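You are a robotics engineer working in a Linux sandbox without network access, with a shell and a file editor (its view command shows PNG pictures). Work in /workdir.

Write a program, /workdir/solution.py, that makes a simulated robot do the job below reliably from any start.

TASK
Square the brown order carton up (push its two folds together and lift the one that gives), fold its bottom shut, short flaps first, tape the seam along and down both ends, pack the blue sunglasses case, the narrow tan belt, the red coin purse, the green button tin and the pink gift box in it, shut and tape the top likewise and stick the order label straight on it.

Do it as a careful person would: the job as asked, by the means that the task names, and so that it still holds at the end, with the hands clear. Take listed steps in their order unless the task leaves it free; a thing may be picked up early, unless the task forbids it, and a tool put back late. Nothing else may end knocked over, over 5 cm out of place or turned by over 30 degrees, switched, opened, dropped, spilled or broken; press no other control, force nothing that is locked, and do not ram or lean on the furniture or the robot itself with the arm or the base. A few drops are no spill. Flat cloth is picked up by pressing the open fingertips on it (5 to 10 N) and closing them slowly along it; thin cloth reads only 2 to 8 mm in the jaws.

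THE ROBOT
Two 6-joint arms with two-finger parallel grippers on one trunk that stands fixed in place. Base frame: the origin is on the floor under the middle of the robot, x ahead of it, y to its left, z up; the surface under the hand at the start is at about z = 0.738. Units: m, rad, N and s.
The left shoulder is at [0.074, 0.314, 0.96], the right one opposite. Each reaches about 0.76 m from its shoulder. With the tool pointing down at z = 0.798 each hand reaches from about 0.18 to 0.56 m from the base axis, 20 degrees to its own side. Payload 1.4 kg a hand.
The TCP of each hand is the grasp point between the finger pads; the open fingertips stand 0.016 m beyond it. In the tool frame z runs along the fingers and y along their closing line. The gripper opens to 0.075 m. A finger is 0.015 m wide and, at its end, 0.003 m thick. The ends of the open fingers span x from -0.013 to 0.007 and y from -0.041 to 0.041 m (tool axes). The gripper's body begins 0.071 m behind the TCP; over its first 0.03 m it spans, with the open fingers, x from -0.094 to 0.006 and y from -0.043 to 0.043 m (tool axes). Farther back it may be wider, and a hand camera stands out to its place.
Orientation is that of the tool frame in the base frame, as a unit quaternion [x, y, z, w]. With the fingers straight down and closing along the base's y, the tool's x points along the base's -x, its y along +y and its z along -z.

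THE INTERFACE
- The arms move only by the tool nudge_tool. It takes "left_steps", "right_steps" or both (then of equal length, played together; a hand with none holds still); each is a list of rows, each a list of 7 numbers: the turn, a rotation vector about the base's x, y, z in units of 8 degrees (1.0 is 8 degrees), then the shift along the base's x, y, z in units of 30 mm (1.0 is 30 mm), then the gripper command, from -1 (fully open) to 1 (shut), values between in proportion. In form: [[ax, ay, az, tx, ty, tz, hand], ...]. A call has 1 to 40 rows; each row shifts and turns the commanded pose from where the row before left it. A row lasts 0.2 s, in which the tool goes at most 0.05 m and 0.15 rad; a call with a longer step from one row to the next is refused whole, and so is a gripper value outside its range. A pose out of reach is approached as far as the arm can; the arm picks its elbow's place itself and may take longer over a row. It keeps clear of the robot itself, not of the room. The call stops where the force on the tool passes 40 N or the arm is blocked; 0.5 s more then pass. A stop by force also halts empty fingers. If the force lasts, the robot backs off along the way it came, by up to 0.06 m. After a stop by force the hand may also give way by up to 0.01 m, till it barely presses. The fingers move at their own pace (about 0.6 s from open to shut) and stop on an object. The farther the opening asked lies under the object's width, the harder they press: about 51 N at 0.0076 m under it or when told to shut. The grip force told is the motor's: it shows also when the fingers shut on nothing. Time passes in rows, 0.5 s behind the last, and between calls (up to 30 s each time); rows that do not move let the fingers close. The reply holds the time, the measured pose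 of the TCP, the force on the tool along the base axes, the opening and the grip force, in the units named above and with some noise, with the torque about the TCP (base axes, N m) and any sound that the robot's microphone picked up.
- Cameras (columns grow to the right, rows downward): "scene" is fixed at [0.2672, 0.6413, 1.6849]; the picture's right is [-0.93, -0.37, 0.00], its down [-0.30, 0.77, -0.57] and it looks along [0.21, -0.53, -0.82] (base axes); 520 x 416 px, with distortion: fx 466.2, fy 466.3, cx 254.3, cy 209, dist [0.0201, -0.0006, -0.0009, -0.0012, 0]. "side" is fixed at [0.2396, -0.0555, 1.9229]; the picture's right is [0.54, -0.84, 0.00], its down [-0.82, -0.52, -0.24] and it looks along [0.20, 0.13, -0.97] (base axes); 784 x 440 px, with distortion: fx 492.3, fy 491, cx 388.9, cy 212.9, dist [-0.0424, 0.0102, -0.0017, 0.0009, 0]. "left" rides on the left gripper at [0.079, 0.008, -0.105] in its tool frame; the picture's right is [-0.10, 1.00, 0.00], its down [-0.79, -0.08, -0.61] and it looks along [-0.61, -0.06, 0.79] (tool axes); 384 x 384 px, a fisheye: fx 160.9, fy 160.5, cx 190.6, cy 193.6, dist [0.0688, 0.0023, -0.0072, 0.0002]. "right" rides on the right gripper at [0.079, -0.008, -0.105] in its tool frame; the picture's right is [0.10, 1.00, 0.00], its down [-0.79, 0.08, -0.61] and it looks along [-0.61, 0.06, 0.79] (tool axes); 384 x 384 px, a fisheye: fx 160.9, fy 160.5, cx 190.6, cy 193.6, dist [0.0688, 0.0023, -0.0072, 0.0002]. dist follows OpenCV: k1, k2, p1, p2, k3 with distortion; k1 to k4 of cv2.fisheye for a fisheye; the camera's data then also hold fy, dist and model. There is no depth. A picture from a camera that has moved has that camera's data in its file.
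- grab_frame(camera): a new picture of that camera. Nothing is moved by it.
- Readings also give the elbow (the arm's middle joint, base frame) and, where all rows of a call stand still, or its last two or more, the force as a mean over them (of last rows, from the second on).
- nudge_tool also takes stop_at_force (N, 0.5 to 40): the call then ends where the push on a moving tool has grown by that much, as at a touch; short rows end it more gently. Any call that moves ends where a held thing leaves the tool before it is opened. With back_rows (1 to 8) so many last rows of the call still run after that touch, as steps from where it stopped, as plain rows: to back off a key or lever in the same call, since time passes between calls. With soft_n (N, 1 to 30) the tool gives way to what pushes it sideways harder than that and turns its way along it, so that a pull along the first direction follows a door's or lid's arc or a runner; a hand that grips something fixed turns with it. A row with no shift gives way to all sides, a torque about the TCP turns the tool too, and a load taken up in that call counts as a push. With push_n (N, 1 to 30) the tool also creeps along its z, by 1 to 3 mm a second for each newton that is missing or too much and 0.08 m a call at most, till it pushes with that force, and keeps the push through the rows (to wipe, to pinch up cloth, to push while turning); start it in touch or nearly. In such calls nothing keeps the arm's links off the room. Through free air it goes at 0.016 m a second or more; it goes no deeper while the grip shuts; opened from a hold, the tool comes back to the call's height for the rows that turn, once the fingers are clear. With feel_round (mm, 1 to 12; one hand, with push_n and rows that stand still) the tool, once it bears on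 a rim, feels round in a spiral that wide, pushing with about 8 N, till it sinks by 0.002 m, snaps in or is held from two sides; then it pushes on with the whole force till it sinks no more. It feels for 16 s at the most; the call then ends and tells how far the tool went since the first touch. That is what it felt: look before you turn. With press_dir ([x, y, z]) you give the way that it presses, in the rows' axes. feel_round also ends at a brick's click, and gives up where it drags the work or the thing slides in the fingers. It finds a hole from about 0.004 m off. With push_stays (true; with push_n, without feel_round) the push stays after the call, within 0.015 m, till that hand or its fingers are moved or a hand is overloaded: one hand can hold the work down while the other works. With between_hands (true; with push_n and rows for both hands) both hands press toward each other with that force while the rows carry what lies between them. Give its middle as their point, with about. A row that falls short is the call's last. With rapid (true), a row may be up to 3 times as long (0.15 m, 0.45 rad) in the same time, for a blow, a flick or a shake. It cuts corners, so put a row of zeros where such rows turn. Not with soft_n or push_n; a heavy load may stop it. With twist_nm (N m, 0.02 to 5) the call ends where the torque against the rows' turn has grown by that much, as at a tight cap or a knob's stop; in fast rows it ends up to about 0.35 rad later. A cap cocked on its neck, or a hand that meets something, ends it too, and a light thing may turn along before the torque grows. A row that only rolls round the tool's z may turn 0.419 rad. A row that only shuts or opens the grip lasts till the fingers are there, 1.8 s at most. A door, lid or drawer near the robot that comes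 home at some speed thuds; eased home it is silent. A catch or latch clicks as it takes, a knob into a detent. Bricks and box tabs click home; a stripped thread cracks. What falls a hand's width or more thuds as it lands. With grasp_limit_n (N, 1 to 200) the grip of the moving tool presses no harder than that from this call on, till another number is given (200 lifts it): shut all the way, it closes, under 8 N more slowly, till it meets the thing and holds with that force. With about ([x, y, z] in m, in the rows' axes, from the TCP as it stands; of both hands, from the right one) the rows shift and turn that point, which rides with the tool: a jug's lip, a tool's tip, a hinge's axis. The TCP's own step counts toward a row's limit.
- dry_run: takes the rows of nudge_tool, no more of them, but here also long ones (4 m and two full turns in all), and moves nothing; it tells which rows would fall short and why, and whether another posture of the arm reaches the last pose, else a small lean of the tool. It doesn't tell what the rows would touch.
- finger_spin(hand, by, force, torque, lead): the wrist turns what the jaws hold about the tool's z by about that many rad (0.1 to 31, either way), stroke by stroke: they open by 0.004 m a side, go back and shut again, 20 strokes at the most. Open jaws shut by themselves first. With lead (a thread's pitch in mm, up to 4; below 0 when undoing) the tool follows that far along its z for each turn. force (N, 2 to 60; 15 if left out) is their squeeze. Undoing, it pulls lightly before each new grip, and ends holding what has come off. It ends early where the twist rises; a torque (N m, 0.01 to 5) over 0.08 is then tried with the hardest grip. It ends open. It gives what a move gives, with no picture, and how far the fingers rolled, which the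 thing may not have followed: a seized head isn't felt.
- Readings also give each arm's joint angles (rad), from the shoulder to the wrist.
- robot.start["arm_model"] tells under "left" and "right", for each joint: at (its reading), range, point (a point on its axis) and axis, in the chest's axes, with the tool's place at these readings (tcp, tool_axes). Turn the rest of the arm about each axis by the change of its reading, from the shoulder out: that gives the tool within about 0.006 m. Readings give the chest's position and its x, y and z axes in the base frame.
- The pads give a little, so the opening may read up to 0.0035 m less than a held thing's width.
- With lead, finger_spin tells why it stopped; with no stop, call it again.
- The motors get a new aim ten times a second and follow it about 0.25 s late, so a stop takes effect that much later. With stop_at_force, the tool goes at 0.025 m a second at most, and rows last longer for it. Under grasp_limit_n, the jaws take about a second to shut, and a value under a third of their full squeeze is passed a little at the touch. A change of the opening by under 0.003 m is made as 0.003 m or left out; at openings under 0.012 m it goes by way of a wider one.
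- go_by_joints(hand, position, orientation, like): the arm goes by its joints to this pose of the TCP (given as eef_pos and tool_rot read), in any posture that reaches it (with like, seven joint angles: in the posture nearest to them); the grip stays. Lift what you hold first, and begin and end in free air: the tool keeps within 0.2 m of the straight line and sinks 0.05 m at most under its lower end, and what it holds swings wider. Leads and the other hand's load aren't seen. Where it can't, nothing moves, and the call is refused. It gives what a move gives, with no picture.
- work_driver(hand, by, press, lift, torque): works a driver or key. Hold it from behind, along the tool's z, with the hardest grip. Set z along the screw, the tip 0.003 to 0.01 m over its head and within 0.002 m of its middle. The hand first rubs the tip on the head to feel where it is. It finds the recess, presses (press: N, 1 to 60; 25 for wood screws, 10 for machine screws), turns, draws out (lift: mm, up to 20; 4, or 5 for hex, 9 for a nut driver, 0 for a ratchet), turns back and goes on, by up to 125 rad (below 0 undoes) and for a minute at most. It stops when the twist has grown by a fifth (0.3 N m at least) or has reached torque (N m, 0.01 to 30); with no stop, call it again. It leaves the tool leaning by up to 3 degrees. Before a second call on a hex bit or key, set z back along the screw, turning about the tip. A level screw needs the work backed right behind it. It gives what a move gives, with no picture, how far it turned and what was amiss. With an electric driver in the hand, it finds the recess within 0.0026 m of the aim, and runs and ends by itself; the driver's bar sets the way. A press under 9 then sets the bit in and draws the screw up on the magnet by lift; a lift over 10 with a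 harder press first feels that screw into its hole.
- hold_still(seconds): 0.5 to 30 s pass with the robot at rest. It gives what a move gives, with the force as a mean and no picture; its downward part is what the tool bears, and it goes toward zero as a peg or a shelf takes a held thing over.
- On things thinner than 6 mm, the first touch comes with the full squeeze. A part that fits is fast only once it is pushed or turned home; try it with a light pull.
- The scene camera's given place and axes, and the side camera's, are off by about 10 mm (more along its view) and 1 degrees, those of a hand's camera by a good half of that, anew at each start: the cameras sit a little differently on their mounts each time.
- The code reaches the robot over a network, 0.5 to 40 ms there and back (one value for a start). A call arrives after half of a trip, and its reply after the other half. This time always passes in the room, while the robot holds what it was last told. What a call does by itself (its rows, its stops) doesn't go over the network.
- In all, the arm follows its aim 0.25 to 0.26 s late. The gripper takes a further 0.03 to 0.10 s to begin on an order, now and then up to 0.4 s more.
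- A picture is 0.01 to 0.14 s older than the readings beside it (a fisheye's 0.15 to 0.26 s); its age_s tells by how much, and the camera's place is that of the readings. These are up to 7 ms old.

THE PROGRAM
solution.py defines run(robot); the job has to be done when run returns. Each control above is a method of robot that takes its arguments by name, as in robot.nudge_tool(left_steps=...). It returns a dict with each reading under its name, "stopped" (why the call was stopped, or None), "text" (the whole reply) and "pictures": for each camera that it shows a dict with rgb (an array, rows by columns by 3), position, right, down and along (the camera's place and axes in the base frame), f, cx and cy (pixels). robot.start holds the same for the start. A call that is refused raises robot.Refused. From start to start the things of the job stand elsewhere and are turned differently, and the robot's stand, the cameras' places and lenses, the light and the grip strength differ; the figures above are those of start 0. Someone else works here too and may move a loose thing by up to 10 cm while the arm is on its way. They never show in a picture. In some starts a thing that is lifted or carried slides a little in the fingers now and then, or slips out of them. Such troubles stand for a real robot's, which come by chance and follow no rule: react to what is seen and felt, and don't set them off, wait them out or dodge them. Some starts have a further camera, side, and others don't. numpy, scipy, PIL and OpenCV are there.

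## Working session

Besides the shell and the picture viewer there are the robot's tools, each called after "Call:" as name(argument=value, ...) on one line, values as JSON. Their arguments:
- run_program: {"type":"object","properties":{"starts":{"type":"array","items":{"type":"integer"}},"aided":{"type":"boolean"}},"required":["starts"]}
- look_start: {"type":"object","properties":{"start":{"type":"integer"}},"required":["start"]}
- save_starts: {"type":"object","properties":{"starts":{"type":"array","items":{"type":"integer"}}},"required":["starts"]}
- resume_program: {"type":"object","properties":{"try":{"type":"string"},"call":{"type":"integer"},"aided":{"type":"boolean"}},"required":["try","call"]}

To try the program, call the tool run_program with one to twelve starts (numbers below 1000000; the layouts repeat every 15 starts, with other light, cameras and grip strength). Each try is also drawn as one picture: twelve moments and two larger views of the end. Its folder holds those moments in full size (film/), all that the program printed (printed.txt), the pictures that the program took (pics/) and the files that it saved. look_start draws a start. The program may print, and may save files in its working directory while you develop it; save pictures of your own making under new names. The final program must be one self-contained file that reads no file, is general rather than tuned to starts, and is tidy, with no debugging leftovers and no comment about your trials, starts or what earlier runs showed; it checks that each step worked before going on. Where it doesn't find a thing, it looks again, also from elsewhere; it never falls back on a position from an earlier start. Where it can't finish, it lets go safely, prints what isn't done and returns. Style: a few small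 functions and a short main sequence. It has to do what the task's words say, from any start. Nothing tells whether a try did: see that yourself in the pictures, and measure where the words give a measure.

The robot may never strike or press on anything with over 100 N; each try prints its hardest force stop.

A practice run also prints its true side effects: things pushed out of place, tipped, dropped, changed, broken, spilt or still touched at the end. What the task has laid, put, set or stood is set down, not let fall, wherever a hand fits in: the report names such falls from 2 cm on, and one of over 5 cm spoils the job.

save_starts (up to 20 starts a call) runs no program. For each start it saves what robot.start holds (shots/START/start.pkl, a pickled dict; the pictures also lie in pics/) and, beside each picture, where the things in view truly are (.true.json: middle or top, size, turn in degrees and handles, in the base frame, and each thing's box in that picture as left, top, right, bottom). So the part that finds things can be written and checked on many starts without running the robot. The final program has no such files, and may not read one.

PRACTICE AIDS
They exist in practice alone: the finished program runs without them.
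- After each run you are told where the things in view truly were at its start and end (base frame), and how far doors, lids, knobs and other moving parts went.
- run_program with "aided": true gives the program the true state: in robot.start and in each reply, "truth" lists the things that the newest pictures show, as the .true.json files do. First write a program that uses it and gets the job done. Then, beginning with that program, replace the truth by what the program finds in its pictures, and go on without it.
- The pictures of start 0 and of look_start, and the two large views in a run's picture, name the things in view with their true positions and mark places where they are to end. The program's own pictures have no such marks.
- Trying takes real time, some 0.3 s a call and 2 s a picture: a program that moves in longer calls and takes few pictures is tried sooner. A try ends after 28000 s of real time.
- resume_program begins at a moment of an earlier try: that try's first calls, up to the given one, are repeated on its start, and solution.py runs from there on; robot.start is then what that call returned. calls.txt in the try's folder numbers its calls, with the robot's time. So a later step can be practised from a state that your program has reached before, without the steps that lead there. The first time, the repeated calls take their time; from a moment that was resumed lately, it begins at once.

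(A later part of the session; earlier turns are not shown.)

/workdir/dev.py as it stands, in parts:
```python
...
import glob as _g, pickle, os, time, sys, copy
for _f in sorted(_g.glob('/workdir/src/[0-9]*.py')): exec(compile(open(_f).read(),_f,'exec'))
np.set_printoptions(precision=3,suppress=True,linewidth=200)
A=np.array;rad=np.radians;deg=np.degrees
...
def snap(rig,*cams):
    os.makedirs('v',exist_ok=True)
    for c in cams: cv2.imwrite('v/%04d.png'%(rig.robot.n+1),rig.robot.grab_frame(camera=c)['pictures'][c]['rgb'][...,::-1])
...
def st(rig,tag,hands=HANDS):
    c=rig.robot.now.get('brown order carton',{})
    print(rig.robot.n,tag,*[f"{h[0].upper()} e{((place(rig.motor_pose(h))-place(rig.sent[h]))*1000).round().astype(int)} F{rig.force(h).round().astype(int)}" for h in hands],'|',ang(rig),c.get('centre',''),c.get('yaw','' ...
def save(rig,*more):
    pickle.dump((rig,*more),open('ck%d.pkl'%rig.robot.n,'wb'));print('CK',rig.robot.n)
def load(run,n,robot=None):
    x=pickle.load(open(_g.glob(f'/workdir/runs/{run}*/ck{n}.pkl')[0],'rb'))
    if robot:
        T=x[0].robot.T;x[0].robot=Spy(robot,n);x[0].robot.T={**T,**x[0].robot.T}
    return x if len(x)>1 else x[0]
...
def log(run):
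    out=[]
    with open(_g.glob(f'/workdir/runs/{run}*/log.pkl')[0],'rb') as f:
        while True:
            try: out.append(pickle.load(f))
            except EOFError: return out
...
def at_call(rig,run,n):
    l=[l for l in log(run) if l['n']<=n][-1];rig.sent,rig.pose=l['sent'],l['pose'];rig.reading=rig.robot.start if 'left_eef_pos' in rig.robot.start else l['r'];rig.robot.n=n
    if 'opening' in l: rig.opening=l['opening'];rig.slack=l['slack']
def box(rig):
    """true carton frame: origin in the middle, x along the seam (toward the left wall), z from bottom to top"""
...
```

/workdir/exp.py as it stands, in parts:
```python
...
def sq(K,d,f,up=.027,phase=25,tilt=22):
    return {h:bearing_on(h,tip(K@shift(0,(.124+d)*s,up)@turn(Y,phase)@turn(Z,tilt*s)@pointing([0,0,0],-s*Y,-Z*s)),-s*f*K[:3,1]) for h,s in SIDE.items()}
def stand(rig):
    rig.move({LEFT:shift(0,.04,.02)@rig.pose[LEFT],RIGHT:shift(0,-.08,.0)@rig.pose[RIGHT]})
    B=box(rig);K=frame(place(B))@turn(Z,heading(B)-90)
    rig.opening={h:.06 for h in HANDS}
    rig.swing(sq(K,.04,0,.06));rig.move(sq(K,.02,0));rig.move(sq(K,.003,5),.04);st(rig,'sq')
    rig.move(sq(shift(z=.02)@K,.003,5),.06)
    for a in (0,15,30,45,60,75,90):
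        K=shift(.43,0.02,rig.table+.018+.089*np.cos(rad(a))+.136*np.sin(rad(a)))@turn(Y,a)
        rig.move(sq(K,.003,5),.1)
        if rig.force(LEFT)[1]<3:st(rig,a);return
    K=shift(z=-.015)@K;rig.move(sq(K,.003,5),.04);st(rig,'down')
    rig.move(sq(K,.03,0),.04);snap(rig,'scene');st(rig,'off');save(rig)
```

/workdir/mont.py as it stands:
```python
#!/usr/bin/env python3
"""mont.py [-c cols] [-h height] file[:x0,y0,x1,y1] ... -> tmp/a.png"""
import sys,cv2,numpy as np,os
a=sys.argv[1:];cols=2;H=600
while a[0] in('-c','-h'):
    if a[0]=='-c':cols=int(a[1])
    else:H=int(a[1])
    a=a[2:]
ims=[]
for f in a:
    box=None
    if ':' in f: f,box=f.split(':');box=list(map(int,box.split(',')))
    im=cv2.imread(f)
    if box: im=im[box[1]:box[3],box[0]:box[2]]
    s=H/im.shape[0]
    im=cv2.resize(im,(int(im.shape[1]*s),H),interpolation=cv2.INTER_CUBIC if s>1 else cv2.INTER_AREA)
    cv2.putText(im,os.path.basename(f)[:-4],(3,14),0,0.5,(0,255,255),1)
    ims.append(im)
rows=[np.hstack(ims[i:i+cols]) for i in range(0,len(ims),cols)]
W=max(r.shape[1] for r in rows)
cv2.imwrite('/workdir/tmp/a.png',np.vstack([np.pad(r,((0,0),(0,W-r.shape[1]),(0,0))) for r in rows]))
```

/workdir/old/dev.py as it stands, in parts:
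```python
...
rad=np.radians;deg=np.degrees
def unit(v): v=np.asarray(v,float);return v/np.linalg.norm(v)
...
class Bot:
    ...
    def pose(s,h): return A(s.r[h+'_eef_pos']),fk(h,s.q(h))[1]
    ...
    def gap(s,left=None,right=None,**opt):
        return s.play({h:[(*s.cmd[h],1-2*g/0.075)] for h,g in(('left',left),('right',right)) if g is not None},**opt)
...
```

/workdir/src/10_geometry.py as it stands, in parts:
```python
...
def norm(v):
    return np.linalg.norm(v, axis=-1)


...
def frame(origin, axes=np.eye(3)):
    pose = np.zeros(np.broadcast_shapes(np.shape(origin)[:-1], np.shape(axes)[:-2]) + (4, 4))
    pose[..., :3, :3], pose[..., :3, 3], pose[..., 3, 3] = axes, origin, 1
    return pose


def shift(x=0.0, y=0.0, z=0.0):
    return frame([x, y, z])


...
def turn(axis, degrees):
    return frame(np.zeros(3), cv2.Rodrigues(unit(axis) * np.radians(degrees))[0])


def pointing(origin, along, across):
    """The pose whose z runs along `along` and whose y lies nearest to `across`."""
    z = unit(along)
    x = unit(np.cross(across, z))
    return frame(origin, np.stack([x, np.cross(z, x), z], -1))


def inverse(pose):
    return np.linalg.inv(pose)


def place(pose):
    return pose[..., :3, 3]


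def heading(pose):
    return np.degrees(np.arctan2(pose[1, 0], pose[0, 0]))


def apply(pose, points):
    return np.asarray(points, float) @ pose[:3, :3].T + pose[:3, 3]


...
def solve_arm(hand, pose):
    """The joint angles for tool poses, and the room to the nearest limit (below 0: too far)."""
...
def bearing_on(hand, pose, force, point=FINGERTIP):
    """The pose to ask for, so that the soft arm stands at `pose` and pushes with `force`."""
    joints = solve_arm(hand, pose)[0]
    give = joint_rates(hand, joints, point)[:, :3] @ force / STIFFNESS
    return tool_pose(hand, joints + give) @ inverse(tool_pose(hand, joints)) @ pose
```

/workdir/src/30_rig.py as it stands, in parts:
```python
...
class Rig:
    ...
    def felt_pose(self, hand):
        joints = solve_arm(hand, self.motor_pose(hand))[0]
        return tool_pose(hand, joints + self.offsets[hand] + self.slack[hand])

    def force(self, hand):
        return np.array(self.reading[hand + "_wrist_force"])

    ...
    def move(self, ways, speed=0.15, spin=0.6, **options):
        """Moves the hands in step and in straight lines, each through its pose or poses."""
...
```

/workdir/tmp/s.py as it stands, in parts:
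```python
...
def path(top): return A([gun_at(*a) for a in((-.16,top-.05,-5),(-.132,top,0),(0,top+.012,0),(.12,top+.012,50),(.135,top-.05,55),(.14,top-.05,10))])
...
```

Call:
resume_program(try="024_start4", call=86, aided=true)

```text
start 4: the program ran to its end; ended at 142 s after 4 calls; force stops 0; side effects: ord carton right is still touched; ord carton left is still touched; picture: runs/030_start4/film.png
truly, at the start (base frame, m): brown order carton middle [0.511, 0.155, 0.741], turned -95.0 degrees; blue sunglasses case middle [0.521, 0.509, 0.76], turned -55.0 degrees; brown order carton inside top [0.467, 0.159, 0.828], turned -95.0 degrees; narrow tan belt middle [0.565, 0.595, 0.757], turned -58.0 degrees; red coin purse middle [0.47, 0.43, 0.755], turned -53.0 degrees; green button tin middle [0.617, 0.51, 0.755], turned -38.0 degrees; pink gift box middle [0.419, 0.51, 0.758], turned -64.0 degrees; order label middle [0.549, -0.458, 0.814], turned -74.0 degrees; brown order carton back bottom flap middle [0.403, -0.006, 0.751], turned to 0.0 degrees (shut 90.0, open 0.0); brown order carton right bottom flap middle [0.404, -0.041, 0.744], turned to -0.0 degrees (shut 90.0, open 0.0); brown order carton front bottom flap middle [0.418, 0.163, 0.741], turned to 0.0 degrees (shut 90.0, open 0.0); brown order carton back wall middle [0.497, -0.014, 0.751], turned to 178.0 degrees (shut 90.0, open 0.0); brown order carton left bottom flap middle [0.425, 0.198, 0.748], turned to 0.0 degrees (shut 90.0, open 0.0); brown order carton left wall middle [0.514, 0.19, 0.748], turned to 2.0 degrees (shut 90.0, open 0.0); brown order carton back top flap middle [0.59, -0.022, 0.751], turned to 0.0 degrees (shut 90.0, open 0.0); cream picking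 tray middle [0.519, 0.508, 0.745], turned -58.0 degrees
truly, at the end (base frame, m): brown order carton middle [0.428, 0.031, 0.769], turned -87.0 degrees; blue sunglasses case middle [0.521, 0.509, 0.76], turned -55.0 degrees; narrow tan belt middle [0.565, 0.595, 0.757], turned -58.0 degrees; red coin purse middle [0.47, 0.43, 0.755], turned -53.0 degrees; green button tin middle [0.617, 0.51, 0.755], turned -38.0 degrees; pink gift box middle [0.419, 0.51, 0.758], turned -64.0 degrees; order label middle [0.549, -0.458, 0.814], turned -74.0 degrees; brown order carton right wall middle [0.435, -0.092, 0.883], turned to 73.4 degrees (shut 90.0, open 0.0); brown order carton right top flap middle [0.525, -0.087, 0.882], turned to 0.0 degrees (shut 90.0, open 0.0); brown order carton right bottom flap middle [0.345, -0.097, 0.883], turned to 0.0 degrees (shut 90.0, open 0.0); brown order carton left wall middle [0.422, 0.145, 0.828], turned to 73.4 degrees (shut 90.0, open 0.0); brown order carton left top flap middle [0.512, 0.149, 0.827], turned to 1.3 degrees (shut 90.0, open 0.0); brown order carton back wall middle [0.429, 0.022, 0.942], turned to 106.6 degrees (shut 90.0, open 0.0); brown order carton left bottom flap middle [0.332, 0.14, 0.829], turned to -0.0 degrees (shut 90.0, open 0.0); brown order carton back top flap middle [0.523, 0.027, 0.941], turned to 0.0 degrees (shut 90.0, open 0.0); brown order carton back bottom flap middle [0.335, 0.017, 0.942], turned to 0.1 degrees (shut 90.0, open 0.0)
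truly, parts that move: brown order carton back bottom flap turns from 90 (shut) to 0 (open) degrees: 0 at the start, 0 to 0.1 on the way, 0.1 at the end; brown order carton right bottom flap turns from 90 (shut) to 0 (open) degrees: -0 at the start, -0 to -0 on the way, 0 at the end; brown order carton front bottom flap turns from 90 (shut) to 0 (open) degrees: 0 at the start, 0 to 0 on the way, 0 at the end; brown order carton back wall turns from 90 (shut) to 0 (open) degrees: 178 at the start, 91 to 178 on the way, 106.6 at the end; brown order carton left bottom flap turns from 90 (shut) to 0 (open) degrees: 0 at the start, 0 to 0 on the way, -0 at the end; brown order carton left wall turns from 90 (shut) to 0 (open) degrees: 2 at the start, 2 to 89.1 on the way, 73.4 at the end; brown order carton back top flap turns from 90 (shut) to 0 (open) degrees: 0 at the start, 0 to 0 on the way, 0 at the end; brown order carton right wall turns from 90 (shut) to 0 (open) degrees: 89.1 at the start, 73.4 to 89.1 on the way, 73.4 at the end
87 (27, 27) L e[ 3  3 -5] F[-1  9  0] R e[ 6  0 -7] F[ 1 -8 -2] | ltf=1 lw=89 rw=89 [0.383, 0.025, 0.815] -89.0 32
     [-0.096  0.525  2.093  0.005  0.319  1.358] [ 0.021  0.522  2.182 -0.342  0.405  1.731]
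88 (27, 27, 0, 0.01) L e[ 3  3 -7] F[ 1 10 -3] R e[ 6  0 -7] F[  1 -10  -2] | ltf=1 lw=89 rw=89 [0.383, 0.024, 0.824] -89.0 32
     [-0.094  0.501  2.086  0.035  0.319  1.36 ] [ 0.021  0.492  2.175 -0.307  0.405  1.731]
89 (27, 27, 0.02, 0.01) L e[ 2  3 -4] F[-2  8 -1] R e[ 7  1 -5] F[-3 -9  0] | ltf=1 lw=89 rw=89 [0.403, 0.024, 0.827] -89.0 32
     [-0.091  0.55   1.997  0.056  0.321  1.374] [ 0.021  0.541  2.079 -0.262  0.407  1.733]
90 (26, 26, 0, 0.01) L e[ 2 -1 -4] F[1 2 0] R e[ 4  3 -4] F[ 1 -2 -2] | ltf=1 lw=73 rw=73 [0.428, 0.031, 0.769] -87.0 13
```

```bash
cd /workdir; cat > solution.py <<'E'
import sys; sys.path.insert(0,'/workdir')
from exp import *
def span(rig):
    p={h:apply(rig.felt_pose(h),[[.007,rig.gap(h)/2*s,.016],[.007,-rig.gap(h)/2*s,.016]]) for h,s in SIDE.items()}
    return (norm(p[LEFT]-p[RIGHT])*1000).round(1)
def run(robot):
    rig,C=load('022',70,robot);at_call(rig,'023',77)
    K=shift(.43,.02,.85);rig.move(sq(K,.003,5),.1);K=shift(.43,.02,.83);rig.move(sq(K,.003,5),.1)
    for d in (.01,.008,.007,.006,.005,.004,.002,0):
        rig.move(sq(K,d,5));rig.reading=rig.robot.hold_still(seconds=.5);print(d,rig.force(LEFT)[1],rig.force(RIGHT)[1],span(rig))
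    rig.move(sq(K,.03,0))
    for d,f,op in ((.0055,4,.06),(0.001,8,.06),(.003,5,0),(.003,5,.075)):
        B=box(rig);K=frame(place(B))@turn(Z,heading(B)-90);rig.opening={h:op for h in HANDS}
        S=lambda K,d,f:sq(K,d,f,.005,25,22)
        rig.move(S(K,.05,0));rig.move(S(K,d,f),.04);st(rig,'sq')
        for i,a in enumerate((0,15,30,45,30,15,30,45,30,15,0)):
            K=shift(.43,0.02,.739+.018+.089*np.cos(rad(a))+.136*np.sin(rad(a)))@turn(Y,a)
            rig.move(S(K,d,f),.1,.3)
            if rig.force(LEFT)[1]-rig.force(RIGHT)[1]<5:break
        st(rig,(i,a));print(span(rig))
        rig.move({h:[shift(0,0,-.012)@rig.pose[h],shift(0,.04*s,-.012)@rig.pose[h]] for h,s in SIDE.items()},.05)
E
```

```text
(no output)
```

Call:
resume_program(try="023_start4", call=77, aided=true)

```text
start 4: the program ran to its end; ended at 177 s after 38 calls; force stops 0; side effects: none; picture: runs/031_start4/film.png
truly, at the start (base frame, m): brown order carton middle [0.511, 0.155, 0.741], turned -95.0 degrees; blue sunglasses case middle [0.521, 0.509, 0.76], turned -55.0 degrees; brown order carton inside top [0.467, 0.159, 0.828], turned -95.0 degrees; narrow tan belt middle [0.565, 0.595, 0.757], turned -58.0 degrees; red coin purse middle [0.47, 0.43, 0.755], turned -53.0 degrees; green button tin middle [0.617, 0.51, 0.755], turned -38.0 degrees; pink gift box middle [0.419, 0.51, 0.758], turned -64.0 degrees; order label middle [0.549, -0.458, 0.814], turned -74.0 degrees; brown order carton back bottom flap middle [0.403, -0.006, 0.751], turned to 0.0 degrees (shut 90.0, open 0.0); brown order carton right bottom flap middle [0.404, -0.041, 0.744], turned to -0.0 degrees (shut 90.0, open 0.0); brown order carton front bottom flap middle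 [0.418, 0.163, 0.741], turned to 0.0 degrees (shut 90.0, open 0.0); brown order carton back wall middle [0.497, -0.014, 0.751], turned to 178.0 degrees (shut 90.0, open 0.0); brown order carton left bottom flap middle [0.425, 0.198, 0.748], turned to 0.0 degrees (shut 90.0, open 0.0); brown order carton left wall middle [0.514, 0.19, 0.748], turned to 2.0 degrees (shut 90.0, open 0.0); brown order carton back top flap middle [0.59, -0.022, 0.751], turned to 0.0 degrees (shut 90.0, open 0.0); cream picking tray middle [0.519, 0.508, 0.745], turned -58.0 degrees
truly, at the end (base frame, m): brown order carton middle [0.386, 0.023, 0.741], turned -87.0 degrees; blue sunglasses case middle [0.521, 0.509, 0.76], turned -55.0 degrees; brown order carton inside top [0.341, 0.021, 0.828], turned -87.0 degrees; narrow tan belt middle [0.565, 0.595, 0.757], turned -58.0 degrees; red coin purse middle [0.47, 0.43, 0.755], turned -53.0 degrees; green button tin middle [0.617, 0.51, 0.755], turned -38.0 degrees; pink gift box middle [0.419, 0.51, 0.758], turned -64.0 degrees; order label middle [0.549, -0.458, 0.814], turned -74.0 degrees; brown order carton left wall middle [0.38, 0.14, 0.828], turned to 86.8 degrees (shut 90.0, open 0.0); brown order carton right wall middle [0.391, -0.104, 0.828], turned to 86.8 degrees (shut 90.0, open 0.0); brown order carton left top flap middle [0.47, 0.143, 0.828], turned to 1.4 degrees (shut 90.0, open 0.0); brown order carton right top flap middle [0.481, -0.099, 0.828], turned to 1.3 degrees (shut 90.0, open 0.0); brown order carton right bottom flap middle [0.301, -0.108, 0.827], turned to -0.0 degrees (shut 90.0, open 0.0); brown order carton left bottom flap middle [0.29, 0.136, 0.828], turned to 0.0 degrees (shut 90.0, open 0.0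); red tape gun middle [0.49, -0.282, 0.768], turned 2.0 degrees; brown order carton back wall middle [0.386, 0.013, 0.914], turned to 93.2 degrees (shut 90.0, open 0.0)
truly, parts that move: brown order carton back bottom flap turns from 90 (shut) to 0 (open) degrees: 0 at the start, 0 to 0.4 on the way, 0.4 at the end; brown order carton right bottom flap turns from 90 (shut) to 0 (open) degrees: -0 at the start, -0 to -0 on the way, -0 at the end; brown order carton front bottom flap turns from 90 (shut) to 0 (open) degrees: 0 at the start, 0 to 0 on the way, 0 at the end; brown order carton back wall turns from 90 (shut) to 0 (open) degrees: 178 at the start, 91.4 to 178 on the way, 93.2 at the end; brown order carton left bottom flap turns from 90 (shut) to 0 (open) degrees: 0 at the start, 0 to 0 on the way, 0 at the end; brown order carton left wall turns from 90 (shut) to 0 (open) degrees: 2 at the start, 2 to 88.6 on the way, 86.8 at the end; brown order carton back top flap turns from 90 (shut) to 0 (open) degrees: 0 at the start, 0 to 0.3 on the way, 0.3 at the end; brown order carton right wall turns from 90 (shut) to 0 (open) degrees: 88.2 at the start, 86.8 to 88.6 on the way, 86.8 at the end
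0.01 0.0 0.2 [249.2 250.7]
0.008 1.5 -2.4 [247.  248.3]
0.007 3.0 -2.6 [246.4 247.7]
0.006 5.1 -6.4 [245.5 246.8]
0.005 6.2 -7.5 [244.8 246.2]
0.004 8.5 -8.9 [244.  245.3]
0.002 12.1 -11.4 [242.6 244.1]
0 15.5 -16.2 [241.3 242.9]
98 sq L e[-1  1  1] F[0 5 1] R e[3 2 0] F[ 1 -4  2] | ltf=1 lw=88 rw=88 [0.436, 0.026, 0.741] -89.0 0
102 (3, 45) L e[-1 -1  0] F[-2 -1  1] R e[ 3  4 -3] F[ 1  0 -1] | ltf=1 lw=87 rtf=1 rw=87 [0.347, 0.03, 0.741] -90.0 0
[241.4 242.7]
!! reach right 6 7 -0.04 [ 0.072  0.906  2.618 -1.577  0.424  1.634]
  # 105 ['right hand out of reach, approached as far as the arm can: row 6 (row 6: joint 4 at its end (1 is at the shoulder); short by 0.009 m and 0.017 rad)']
105 sq L e[-1  5  1] F[0 0 1] R e[  6 -11   3] F[ 0  0 -2] | ltf=1 lw=86 rtf=1 rw=86 [0.347, 0.03, 0.741] -90.0 0
106 (0, 0) L e[0 6 0] F[-2  0  1] R e[  7 -10   3] F[ 0  0 -1] | ltf=1 lw=87 rtf=1 rw=87 [0.386, 0.023, 0.741] -87.0 0
[250.6 251. ]
109 sq L e[0 6 1] F[0 1 2] R e[  6 -11   4] F[0 0 1] | ltf=1 lw=86 rtf=1 rw=86 [0.386, 0.023, 0.741] -87.0 0
110 (0, 0) L e[ 1  6 -2] F[-1 -1 -2] R e[  6 -11   4] F[-1  0 -2] | ltf=1 lw=86 rtf=1 rw=86 [0.386, 0.023, 0.741] -87.0 0
[258.6 258.6]
113 sq L e[-1  6  0] F[0 1 1] R e[  6 -12   3] F[1 0 1] | ltf=1 lw=86 rtf=1 rw=86 [0.386, 0.023, 0.741] -87.0 0
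114 (0, 0) L e[2 5 0] F[ 0  0 -2] R e[  6 -12   5] F[ 0 -1  2] | ltf=1 lw=86 rtf=1 rw=86 [0.386, 0.023, 0.741] -87.0 0
[258.2 259.4]
```

```bash
cd /workdir; cat > solution.py <<'E'
import sys; sys.path.insert(0,'/workdir')
from exp import *
def run(robot):
    rig,C=load('022',70,robot);at_call(rig,'031',98)
    d,f=.0055,4
    S=lambda K,d,f:sq(K,d,f,.005,25,22)
    KK=lambda a:shift(.43,0.02,.739+.018+.089*np.cos(rad(a))+.136*np.sin(rad(a)))@turn(Y,a)
    for i,aa in enumerate(((0,15,30,45),(60,75,90),(75,60,45),(30,15,0),(15,30,45),(60,75,90))):
        rig.move({h:[S(KK(a),d,f)[h] for a in aa] for h in HANDS},.15,.6,between_hands=True,push_n=6);st(rig,aa[-1])
        if rig.force(LEFT)[1]-rig.force(RIGHT)[1]<5:break
E
```

```text
(no output)
```

Call:
resume_program(try="031_start4", call=98, aided=true)

```text
start 4: the program ran to its end; ended at 153 s after 1 calls; force stops 0; side effects: ord carton right is still touched; ord carton left is still touched; picture: runs/032_start4/film.png
truly, at the start (base frame, m): brown order carton middle [0.511, 0.155, 0.741], turned -95.0 degrees; blue sunglasses case middle [0.521, 0.509, 0.76], turned -55.0 degrees; brown order carton inside top [0.467, 0.159, 0.828], turned -95.0 degrees; narrow tan belt middle [0.565, 0.595, 0.757], turned -58.0 degrees; red coin purse middle [0.47, 0.43, 0.755], turned -53.0 degrees; green button tin middle [0.617, 0.51, 0.755], turned -38.0 degrees; pink gift box middle [0.419, 0.51, 0.758], turned -64.0 degrees; order label middle [0.549, -0.458, 0.814], turned -74.0 degrees; brown order carton back bottom flap middle [0.403, -0.006, 0.751], turned to 0.0 degrees (shut 90.0, open 0.0); brown order carton right bottom flap middle [0.404, -0.041, 0.744], turned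 to -0.0 degrees (shut 90.0, open 0.0); brown order carton front bottom flap middle [0.418, 0.163, 0.741], turned to 0.0 degrees (shut 90.0, open 0.0); brown order carton back wall middle [0.497, -0.014, 0.751], turned to 178.0 degrees (shut 90.0, open 0.0); brown order carton left bottom flap middle [0.425, 0.198, 0.748], turned to 0.0 degrees (shut 90.0, open 0.0); brown order carton left wall middle [0.514, 0.19, 0.748], turned to 2.0 degrees (shut 90.0, open 0.0); brown order carton back top flap middle [0.59, -0.022, 0.751], turned to 0.0 degrees (shut 90.0, open 0.0); cream picking tray middle [0.519, 0.508, 0.745], turned -58.0 degrees
truly, at the end (base frame, m): blue sunglasses case middle [0.521, 0.509, 0.76], turned -55.0 degrees; brown order carton inside top [0.34, 0.05, 0.831], turned -89.0 degrees; narrow tan belt middle [0.565, 0.595, 0.757], turned -58.0 degrees; red coin purse middle [0.47, 0.43, 0.755], turned -53.0 degrees; green button tin middle [0.617, 0.51, 0.755], turned -38.0 degrees; pink gift box middle [0.419, 0.51, 0.758], turned -64.0 degrees; order label middle [0.549, -0.458, 0.814], turned -74.0 degrees; brown order carton right top flap middle [0.476, -0.085, 0.833], turned to 0.0 degrees (shut 90.0, open 0.0); brown order carton right wall middle [0.386, -0.086, 0.833], turned to 79.9 degrees (shut 90.0, open 0.0); brown order carton left top flap middle [0.473, 0.157, 0.827], turned to 1.3 degrees (shut 90.0, open 0.0); brown order carton left wall middle [0.383, 0.157, 0.827], turned to 79.9 degrees (shut 90.0, open 0.0); brown order carton back top flap middle [0.479, 0.024, 0.916], turned to 0.1 degrees (shut 90.0, open 0.0); brown order carton back wall middle [0.385, 0.023, 0.916], turned to 100.1 degrees (shut 90.0, open 0.0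); brown order carton right bottom flap middle [0.296, -0.087, 0.833], turned to 0.0 degrees (shut 90.0, open 0.0); brown order carton left bottom flap middle [0.293, 0.156, 0.827], turned to 0.0 degrees (shut 90.0, open 0.0); brown order carton back bottom flap middle [0.291, 0.022, 0.916], turned to 0.3 degrees (shut 90.0, open 0.0)
truly, parts that move: brown order carton back bottom flap turns from 90 (shut) to 0 (open) degrees: 0 at the start, 0 to 0.3 on the way, 0.3 at the end; brown order carton right bottom flap turns from 90 (shut) to 0 (open) degrees: -0 at the start, -0 to -0 on the way, 0 at the end; brown order carton front bottom flap turns from 90 (shut) to 0 (open) degrees: 0 at the start, 0 to 0 on the way, 0 at the end; brown order carton back wall turns from 90 (shut) to 0 (open) degrees: 178 at the start, 91.5 to 178 on the way, 100.1 at the end; brown order carton left bottom flap turns from 90 (shut) to 0 (open) degrees: 0 at the start, 0 to 0 on the way, 0 at the end; brown order carton left wall turns from 90 (shut) to 0 (open) degrees: 2 at the start, 2 to 88.6 on the way, 79.9 at the end; brown order carton back top flap turns from 90 (shut) to 0 (open) degrees: 0 at the start, 0 to 0.1 on the way, 0.1 at the end; brown order carton right wall turns from 90 (shut) to 0 (open) degrees: 88.2 at the start, 79.9 to 88.6 on the way, 79.9 at the end
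99 45 L e[ 0 -2  1] F[-1  2  1] R e[ 3  4 -6] F[-1 -2 -2] | ltf=1 lw=79 rw=79 [0.384, 0.048, 0.744] -89.0 2
```

```bash
cd /workdir; cat > solution.py <<'E'
import sys; sys.path.insert(0,'/workdir')
from exp import *
def run(robot):
    rig,C=load('022',70,robot);at_call(rig,'024',86)
    snap(rig,'left','right','scene')
    for a in np.arange(27.3,34,.3):
        K=shift(.43,0.02,.739+.015+.089*np.cos(rad(a))+.136*np.sin(rad(a)))@turn(Y,a)
        rig.move(sq(K,.003,5),.05,.2);st(rig,round(a,1));print(rig.reading['left_wrist_torque'],rig.reading['right_wrist_torque'])
        if rig.force(LEFT)[1]<3:break
    snap(rig,'left','right','scene')
E
```

```text
(no output)
```

Call:
resume_program(try="024_start4", call=86, aided=true)

```text
start 4: the program ran to its end; ended at 140 s after 7 calls; force stops 0; side effects: ord carton right is still touched; ord carton left is still touched; picture: runs/033_start4/film.png
truly, at the start (base frame, m): brown order carton middle [0.511, 0.155, 0.741], turned -95.0 degrees; blue sunglasses case middle [0.521, 0.509, 0.76], turned -55.0 degrees; brown order carton inside top [0.467, 0.159, 0.828], turned -95.0 degrees; narrow tan belt middle [0.565, 0.595, 0.757], turned -58.0 degrees; red coin purse middle [0.47, 0.43, 0.755], turned -53.0 degrees; green button tin middle [0.617, 0.51, 0.755], turned -38.0 degrees; pink gift box middle [0.419, 0.51, 0.758], turned -64.0 degrees; order label middle [0.549, -0.458, 0.814], turned -74.0 degrees; brown order carton back bottom flap middle [0.403, -0.006, 0.751], turned to 0.0 degrees (shut 90.0, open 0.0); brown order carton right bottom flap middle [0.404, -0.041, 0.744], turned to -0.0 degrees (shut 90.0, open 0.0); brown order carton front bottom flap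 middle [0.418, 0.163, 0.741], turned to 0.0 degrees (shut 90.0, open 0.0); brown order carton back wall middle [0.497, -0.014, 0.751], turned to 178.0 degrees (shut 90.0, open 0.0); brown order carton left bottom flap middle [0.425, 0.198, 0.748], turned to 0.0 degrees (shut 90.0, open 0.0); brown order carton left wall middle [0.514, 0.19, 0.748], turned to 2.0 degrees (shut 90.0, open 0.0); brown order carton back top flap middle [0.59, -0.022, 0.751], turned to 0.0 degrees (shut 90.0, open 0.0); cream picking tray middle [0.519, 0.508, 0.745], turned -58.0 degrees
truly, at the end (base frame, m): brown order carton middle [0.409, 0.035, 0.772], turned -79.0 degrees; blue sunglasses case middle [0.521, 0.509, 0.76], turned -55.0 degrees; brown order carton inside top [0.36, 0.047, 0.855], turned -79.0 degrees; narrow tan belt middle [0.565, 0.595, 0.757], turned -58.0 degrees; red coin purse middle [0.47, 0.43, 0.755], turned -53.0 degrees; green button tin middle [0.617, 0.51, 0.755], turned -38.0 degrees; pink gift box middle [0.419, 0.51, 0.758], turned -64.0 degrees; order label middle [0.549, -0.458, 0.814], turned -74.0 degrees; brown order carton right wall middle [0.432, -0.09, 0.888], turned to 69.4 degrees (shut 90.0, open 0.0); brown order carton right top flap middle [0.52, -0.072, 0.889], turned to 0.0 degrees (shut 90.0, open 0.0); brown order carton right bottom flap middle [0.344, -0.107, 0.887], turned to 0.0 degrees (shut 90.0, open 0.0); brown order carton left top flap middle [0.476, 0.158, 0.829], turned to 1.3 degrees (shut 90.0, open 0.0); brown order carton left wall middle [0.387, 0.142, 0.828], turned to 69.4 degrees (shut 90.0, open 0.0); brown order carton back wall middle [0.41, 0.018, 0.944], turned to 110.6 degrees (shut 90.0, open 0.0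); brown order carton back top flap middle [0.502, 0.036, 0.946], turned to 0.1 degrees (shut 90.0, open 0.0); brown order carton back bottom flap middle [0.318, 0.0, 0.943], turned to 0.1 degrees (shut 90.0, open 0.0)
truly, parts that move: brown order carton back bottom flap turns from 90 (shut) to 0 (open) degrees: 0 at the start, 0 to 0.1 on the way, 0.1 at the end; brown order carton right bottom flap turns from 90 (shut) to 0 (open) degrees: -0 at the start, -0 to -0 on the way, 0 at the end; brown order carton front bottom flap turns from 90 (shut) to 0 (open) degrees: 0 at the start, 0 to 0 on the way, 0 at the end; brown order carton back wall turns from 90 (shut) to 0 (open) degrees: 178 at the start, 91 to 178 on the way, 110.6 at the end; brown order carton left bottom flap turns from 90 (shut) to 0 (open) degrees: 0 at the start, 0 to 0 on the way, 0 at the end; brown order carton left wall turns from 90 (shut) to 0 (open) degrees: 2 at the start, 2 to 89.1 on the way, 69.4 at the end; brown order carton back top flap turns from 90 (shut) to 0 (open) degrees: 0 at the start, 0 to 0.1 on the way, 0.1 at the end; brown order carton right wall turns from 90 (shut) to 0 (open) degrees: 89.1 at the start, 69.3 to 89.1 on the way, 69.4 at the end
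90 27.3 L e[ 1  0 -4] F[-1  0 -1] R e[ 4  3 -6] F[-1 -1 -1] | ltf=1 lw=69 rw=69 [0.413, 0.034, 0.776] -79.0 15
[0.06, -0.05, 0.03] [-0.07, -0.03, -0.03]
```

```bash
cd /workdir; python3 mont.py -c 3 -h 540 runs/033*/v/*.png
```

```text
(no output)
```

View /workdir/tmp/a.png

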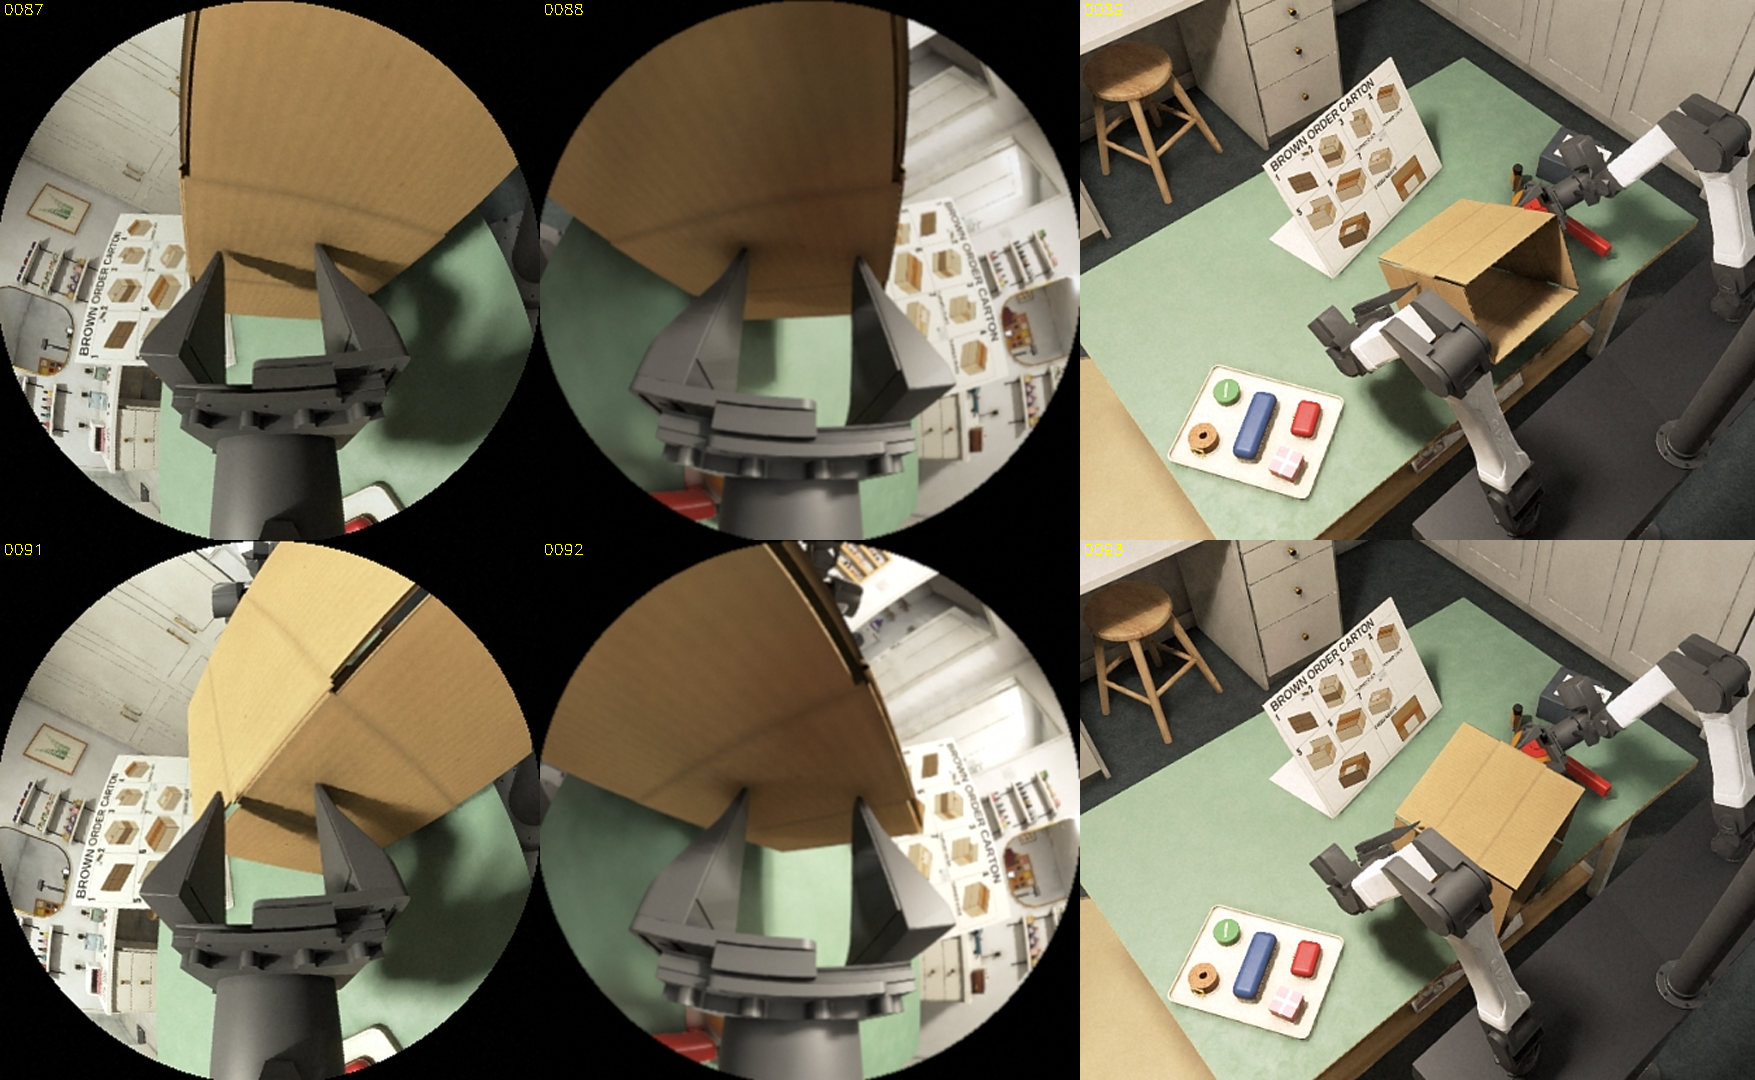

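```bash
cd /workdir; cat > solution.py <<'E'
import sys; sys.path.insert(0,'/workdir')
from exp import *
def run(robot):
    rig,C=load('022',70,robot);at_call(rig,'023',77)
    for a in (5,15,5,15,5,15,5,15,5,20,10,22,10,24,10,26,27,28,29,30,35,40):
        K=shift(.43,0.02,.739+.015+.089*np.cos(rad(a))+.136*np.sin(rad(a)))@turn(Y,a)
        rig.move(sq(K,.003,5),.1,.4);print(a,rig.robot.now['brown order carton']['tilt'],rig.reading['left_wrist_torque'],end=';')
        if rig.force(LEFT)[1]<3:break
    st(rig,a)
E
```

```text
(no output)
```

Call:
resume_program(try="023_start4", call=77, aided=true)

```text
start 4: the program ran to its end; ended at 151 s after 17 calls; force stops 0; side effects: ord carton right is still touched; ord carton left is still touched; picture: runs/034_start4/film.png
truly, at the start (base frame, m): brown order carton middle [0.511, 0.155, 0.741], turned -95.0 degrees; blue sunglasses case middle [0.521, 0.509, 0.76], turned -55.0 degrees; brown order carton inside top [0.467, 0.159, 0.828], turned -95.0 degrees; narrow tan belt middle [0.565, 0.595, 0.757], turned -58.0 degrees; red coin purse middle [0.47, 0.43, 0.755], turned -53.0 degrees; green button tin middle [0.617, 0.51, 0.755], turned -38.0 degrees; pink gift box middle [0.419, 0.51, 0.758], turned -64.0 degrees; order label middle [0.549, -0.458, 0.814], turned -74.0 degrees; brown order carton back bottom flap middle [0.403, -0.006, 0.751], turned to 0.0 degrees (shut 90.0, open 0.0); brown order carton right bottom flap middle [0.404, -0.041, 0.744], turned to -0.0 degrees (shut 90.0, open 0.0); brown order carton front bottom flap middle [0.418, 0.163, 0.741], turned to 0.0 degrees (shut 90.0, open 0.0); brown order carton back wall middle [0.497, -0.014, 0.751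], turned to 178.0 degrees (shut 90.0, open 0.0); brown order carton left bottom flap middle [0.425, 0.198, 0.748], turned to 0.0 degrees (shut 90.0, open 0.0); brown order carton left wall middle [0.514, 0.19, 0.748], turned to 2.0 degrees (shut 90.0, open 0.0); brown order carton back top flap middle [0.59, -0.022, 0.751], turned to 0.0 degrees (shut 90.0, open 0.0); cream picking tray middle [0.519, 0.508, 0.745], turned -58.0 degrees
truly, at the end (base frame, m): blue sunglasses case middle [0.521, 0.509, 0.76], turned -55.0 degrees; brown order carton inside top [0.363, 0.041, 0.858], turned -79.0 degrees; narrow tan belt middle [0.565, 0.595, 0.757], turned -58.0 degrees; red coin purse middle [0.47, 0.43, 0.755], turned -53.0 degrees; green button tin middle [0.617, 0.51, 0.755], turned -38.0 degrees; pink gift box middle [0.419, 0.51, 0.758], turned -64.0 degrees; order label middle [0.549, -0.458, 0.814], turned -74.0 degrees; brown order carton right wall middle [0.434, -0.092, 0.894], turned to 71.8 degrees (shut 90.0, open 0.0); brown order carton right top flap middle [0.522, -0.073, 0.898], turned to 0.0 degrees (shut 90.0, open 0.0); brown order carton left top flap middle [0.477, 0.157, 0.837], turned to 1.3 degrees (shut 90.0, open 0.0); brown order carton right bottom flap middle [0.346, -0.11, 0.889], turned to 0.0 degrees (shut 90.0, open 0.0); brown order carton left wall middle [0.389, 0.14, 0.832], turned to 71.8 degrees (shut 90.0, open 0.0); brown order carton back top flap middle [0.5, 0.038, 0.954], turned to 0.1 degrees (shut 90.0, open 0.0); brown order carton back wall middle [0.408, 0.019, 0.95], turned to 108.2 degrees (shut 90.0, open 0.0); brown order carton back bottom flap middle [0.317, 0.0, 0.945], turned to 0.1 degrees (shut 90.0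, open 0.0); brown order carton left bottom flap middle [0.301, 0.121, 0.828], turned to 0.0 degrees (shut 90.0, open 0.0)
truly, parts that move: brown order carton back bottom flap turns from 90 (shut) to 0 (open) degrees: 0 at the start, 0 to 0.1 on the way, 0.1 at the end; brown order carton right bottom flap turns from 90 (shut) to 0 (open) degrees: -0 at the start, -0 to -0 on the way, 0 at the end; brown order carton front bottom flap turns from 90 (shut) to 0 (open) degrees: 0 at the start, 0 to 0 on the way, 0 at the end; brown order carton back wall turns from 90 (shut) to 0 (open) degrees: 178 at the start, 90.9 to 178 on the way, 108.2 at the end; brown order carton left bottom flap turns from 90 (shut) to 0 (open) degrees: 0 at the start, 0 to 0 on the way, 0 at the end; brown order carton left wall turns from 90 (shut) to 0 (open) degrees: 2 at the start, 2 to 89.2 on the way, 71.8 at the end; brown order carton back top flap turns from 90 (shut) to 0 (open) degrees: 0 at the start, 0 to 0.1 on the way, 0.1 at the end; brown order carton right wall turns from 90 (shut) to 0 (open) degrees: 88.2 at the start, 71.8 to 89.1 on the way, 71.8 at the end
5 7 [0.31, -0.01, -0.11];15 18 [0.25, -0.03, -0.15];5 9 [0.28, 0.0, -0.15];15 19 [0.27, -0.01, -0.23];5 10 [0.34, 0.01, -0.11];15 19 [0.25, -0.06, -0.16];5 10 [0.29, -0.02, -0.11];15 19 [0.19, -0.03, -0.11];5 10 [0.32, 0.05, -0.12];20 24 [0.22, -0.02, -0.23];10 15 [0.26, 0.01, -0.17];22 26 [0.21, 0.01, -0.21];10 15 [0.31, 0.0, -0.14];24 29 [0.19, 0.0, -0.19];10 15 [0.3, -0.02, -0.15];26 30 [0.16, -0.02, -0.2];27 15 [0.09, 0.0, -0.01];94 27 L e[ 1  1 -3] F[ 0  2 -2] R e[ 5  3 -5] F[-1 -2 -2] | ltf=1 lw=72 rw=72 [0.414, 0.027, 0.775] -79.0 15
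```

```bash
cd /workdir; python3 -c "
from dev import *
for run,ns in (('029',range(82,102)),('031',range(98,103))):
  for l in log(run):
    T=l['truth']
    if l['n'] not in ns: continue
    o=[]
    for h in HANDS:
        w=T[h+' wall'];ax=unit(w['axis']);up=unit(A(w['pivot'])-w['centre'])*SIDE[h];F=frame(w['centre'],np.stack([-ax,np.cross(up,-ax),up],-1))
        g=l['r'][h+'_finger_gap']/2*SIDE[h]
        o+=[(apply(inverse(F)@l['felt'][h],[[.007,g,.016],[.007,-g,.016]])*1000).round().astype(int).tolist(),round(l['r'][h+'_wrist_force'][1])]
    print(l['n'],T['brown order carton']['tilt'],*o,np.delete(l['r']['left_joint angles'],2))
"
```

```text
82 0 [[-31, 0, 14], [11, 2, 57]] 11 [[-29, 1, 15], [13, 1, 58]] -11 [-0.105  0.702  2.213 -0.421  0.288  1.379]
83 1 [[-32, 0, 14], [10, 3, 57]] 11 [[-28, 0, 16], [13, 1, 59]] -10 [-0.099  0.639  2.213 -0.354  0.305  1.368]
84 9 [[-18, 2, 58], [31, 5, 92]] 4 [[-28, 0, 18], [21, 1, 53]] -2 [-0.091  0.583  2.101  0.023  0.311  1.342]
85 10 [[-18, 3, 71], [34, 5, 101]] 2 [[-23, 0, 28], [29, 1, 58]] -2 [-0.087  0.567  2.054  0.164  0.307  1.347]
86 0 [[-14, 36, 65], [38, 38, 95]] -2 [[-38, -31, 82], [13, -29, 113]] 1 [-0.192  0.639  1.894  0.593  0.298  0.995]
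87 0 [[-30, 42, -22], [13, 51, 20]] 0 [[-24, -42, 7], [18, -34, 49]] 1 [-0.288  0.75   2.208 -0.154  0.262  1.049]
88 0 [[-32, 0, -9], [10, 3, 34]] 9 [[-27, 0, -8], [15, 0, 35]] -11 [-0.155  0.761  2.327 -0.658  0.297  1.442]
89 1 [[-32, -1, -8], [9, 2, 35]] 10 [[-27, -1, -7], [14, 0, 36]] -10 [-0.101  0.716  2.211 -0.428  0.309  1.367]
90 0 [[-10, 0, 33], [39, 2, 68]] 10 [[-8, 0, 32], [41, 1, 67]] -9 [-0.099  0.641  2.128 -0.065  0.318  1.333]
91 0 [[-10, 0, 46], [41, 2, 77]] 10 [[-7, 0, 43], [45, 0, 74]] -10 [-0.096  0.614  2.096  0.061  0.319  1.342]
92 0 [[-11, 1, 58], [43, 2, 84]] 11 [[-9, 1, 55], [45, 0, 81]] -12 [-0.098  0.606  2.037  0.241  0.325  1.328]
93 0 [[-11, 0, 68], [45, 1, 90]] 10 [[-9, 2, 66], [47, 1, 87]] -10 [-0.096  0.599  1.995  0.365  0.332  1.33 ]
94 0 [[-10, 1, 80], [48, 2, 96]] 10 [[-9, 1, 73], [49, 0, 90]] -9 [-0.096  0.6    1.937  0.511  0.339  1.332]
95 7 [[-8, 0, 92], [51, 0, 102]] 1 [[-7, -1, 54], [51, -1, 66]] -3 [-0.087  0.616  1.869  0.667  0.337  1.33 ]
96 0 [[-11, 38, 88], [48, 39, 99]] -2 [[-8, -31, 97], [51, -31, 107]] -1 [-0.19   0.696  1.744  0.993  0.347  1.033]
97 0 [[-20, 43, -27], [5, 51, 27]] 1 [[-17, -44, -11], [8, -37, 43]] 1 [-0.283  0.75   2.393 -0.785  0.269  1.145]
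98 0 [[-25, -1, -18], [-1, 1, 37]] 14 [[-24, 0, -18], [0, 1, 37]] -14 [-0.141  0.798  2.466 -1.183  0.375  1.422]
99 1 [[-25, -1, -16], [-2, 1, 39]] 10 [[-23, 0, -17], [1, 2, 38]] -9 [-0.089  0.749  2.419 -1.131  0.443  1.471]
100 12 [[-25, -1, -17], [-2, 1, 39]] 9 [[-23, 0, -17], [-1, 1, 39]] -8 [-0.087  0.581  2.384 -0.724  0.449  1.443]
101 9 [[-20, 2, 36], [17, 4, 82]] 2 [[-33, 0, -3], [5, 1, 43]] -4 [-0.084  0.52   2.347 -0.525  0.433  1.44 ]
98 0 [[-24, 0, -17], [1, 3, 38]] 5 [[-22, -1, -17], [3, 0, 38]] -4 [-0.11   0.869  2.271 -1.035  0.262  1.428]
99 0 [[-24, 0, -16], [0, 3, 38]] 6 [[-21, -2, -16], [4, 0, 38]] -5 [-0.103  0.801  2.302 -1.012  0.274  1.429]
100 22 [[-23, 0, -16], [-5, 3, 41]] 5 [[-20, -1, -17], [-2, 0, 40]] -4 [-0.103  0.614  2.236 -0.422  0.291  1.356]
101 6 [[47, 2, 56], [99, 3, 86]] 5 [[45, 1, 54], [97, 1, 84]] -6 [-0.101  0.541  2.107  0.073  0.309  1.325]
102 0 [[53, 0, 92], [109, 1, 113]] -1 [[57, 1, 89], [113, 2, 109]] 0 [-0.094  0.553  1.958  0.476  0.321  1.318]
```

```bash
cd /workdir; python3 - <<'E'
import re
s=open('exp.py').read()
a=s.index('def sq(');b=s.index('def stand')
s=s[:a]+'''def sq(K,d,f,up=.015,phase=25,tilt=22):
    tilt=min(tilt,deg(np.arcsin(.24/max(.3,-(K@turn(Y,phase))[2,0]))))
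    return {h:bearing_on(h,K@shift(0,(.124+d)*s,up)@turn(Y,phase)@turn(Z,tilt*s)@pointing([0,0,0],-s*Y,-Z*s)@shift(-.007,0,-.016),-s*f*K[:3,1]) for h,s in SIDE.items()}
'''+s[b:].replace('.003,5','-.001,6')
open('exp.py','w').write(s)
from exp import *
for y in (0,.02):
 for a in range(0,91,15):
    K=shift(.43,y,.739+.018+.089*np.cos(rad(a))+.136*np.sin(rad(a)))@turn(Y,a)
    print(a,*[solve_arm(h,p) for h,p in sq(K,-.001,6).items()])
E
cat > solution.py <<'E'
import sys; sys.path.insert(0,'/workdir')
from exp import *
def run(robot):
    rig,C=load('022',70,robot);at_call(rig,'031',98);rig.table=.739
    for a in (0,15,30,45,60,75,90):
        K=shift(.42,0.0,.739+.018+.089*np.cos(rad(a))+.136*np.sin(rad(a)))@turn(Y,a)
        rig.move(sq(K,-.001,6,.009),.1,.4);st(rig,a)
        if rig.force(LEFT)[1]<3:return
    K=shift(z=-.016)@K;rig.move(sq(K,-.001,6,.009),.04);st(rig,'down')
    rig.move(sq(K,.015,0,.009),.04);snap(rig,'scene');st(rig,'off');print(box(rig));save(rig)
E
```

```text
0 (array([-0.024,  0.8  ,  2.276, -1.032,  0.342,  1.532]), np.float64(0.3065155436233079)) (array([-0.024,  0.8  ,  2.276, -1.032,  0.342,  1.532]), np.float64(0.3065155436233079))
15 (array([-0.023,  0.63 ,  2.217, -0.524,  0.345,  1.514]), np.float64(0.3104660581652955)) (array([-0.023,  0.63 ,  2.217, -0.524,  0.345,  1.514]), np.float64(0.3104660581652955))
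30 (array([-0.025,  0.623,  2.049, -0.047,  0.273,  1.474]), np.float64(0.23833595832108104)) (array([-0.025,  0.623,  2.049, -0.047,  0.273,  1.474]), np.float64(0.23833595832108104))
45 (array([-0.024,  0.657,  1.909,  0.346,  0.246,  1.448]), np.float64(0.21089093879306367)) (array([-0.024,  0.657,  1.909,  0.346,  0.246,  1.448]), np.float64(0.21089093879306367))
60 (array([-0.024,  0.722,  1.793,  0.669,  0.241,  1.438]), np.float64(0.2056884856430369)) (array([-0.024,  0.722,  1.793,  0.669,  0.241,  1.438]), np.float64(0.2056884856430369))
75 (array([-0.024,  0.81 ,  1.693,  0.935,  0.251,  1.445]), np.float64(0.21649165939041373)) (array([-0.024,  0.81 ,  1.693,  0.935,  0.251,  1.445]), np.float64(0.21649165939041373))
90 (array([-0.024,  0.923,  1.593,  1.162,  0.279,  1.467]), np.float64(0.2439541035346701)) (array([-0.024,  0.923,  1.593,  1.162,  0.279,  1.467]), np.float64(0.2439541035346701))
0 (array([-0.081,  0.785,  2.263, -0.921,  0.292,  1.447]), np.float64(0.2571058653050792)) (array([ 0.033,  0.814,  2.281, -1.113,  0.393,  1.598]), np.float64(0.3580356356430251))
15 (array([-0.079,  0.625,  2.183, -0.37 ,  0.307,  1.393]), np.float64(0.2721430119399574)) (array([ 0.032,  0.639,  2.236, -0.645,  0.388,  1.611]), np.float64(0.35300805089441767))
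30 (array([-0.078,  0.641,  1.982,  0.179,  0.251,  1.292]), np.float64(0.21630654813899133)) (array([ 0.028,  0.619,  2.095, -0.237,  0.303,  1.626]), np.float64(0.26811897960576336))
45 (array([-0.077,  0.699,  1.822,  0.601,  0.239,  1.235]), np.float64(0.2044164020363858)) (array([0.028, 0.633, 1.98 , 0.109, 0.263, 1.643]), np.float64(0.22766357627967274))
60 (array([-0.076,  0.774,  1.703,  0.913,  0.248,  1.227]), np.float64(0.21327078142756198)) (array([0.028, 0.68 , 1.877, 0.416, 0.244, 1.654]), np.float64(0.20899626631076332))
75 (array([-0.076,  0.862,  1.615,  1.142,  0.271,  1.26 ]), np.float64(0.23619143458144212)) (array([0.028, 0.761, 1.776, 0.699, 0.241, 1.654]), np.float64(0.20632180712301587))
90 (array([-0.076,  0.967,  1.532,  1.32 ,  0.309,  1.322]), np.float64(0.21566986793671283)) (array([0.028, 0.877, 1.662, 0.971, 0.256, 1.641]), np.float64(0.22113989469134246))
```

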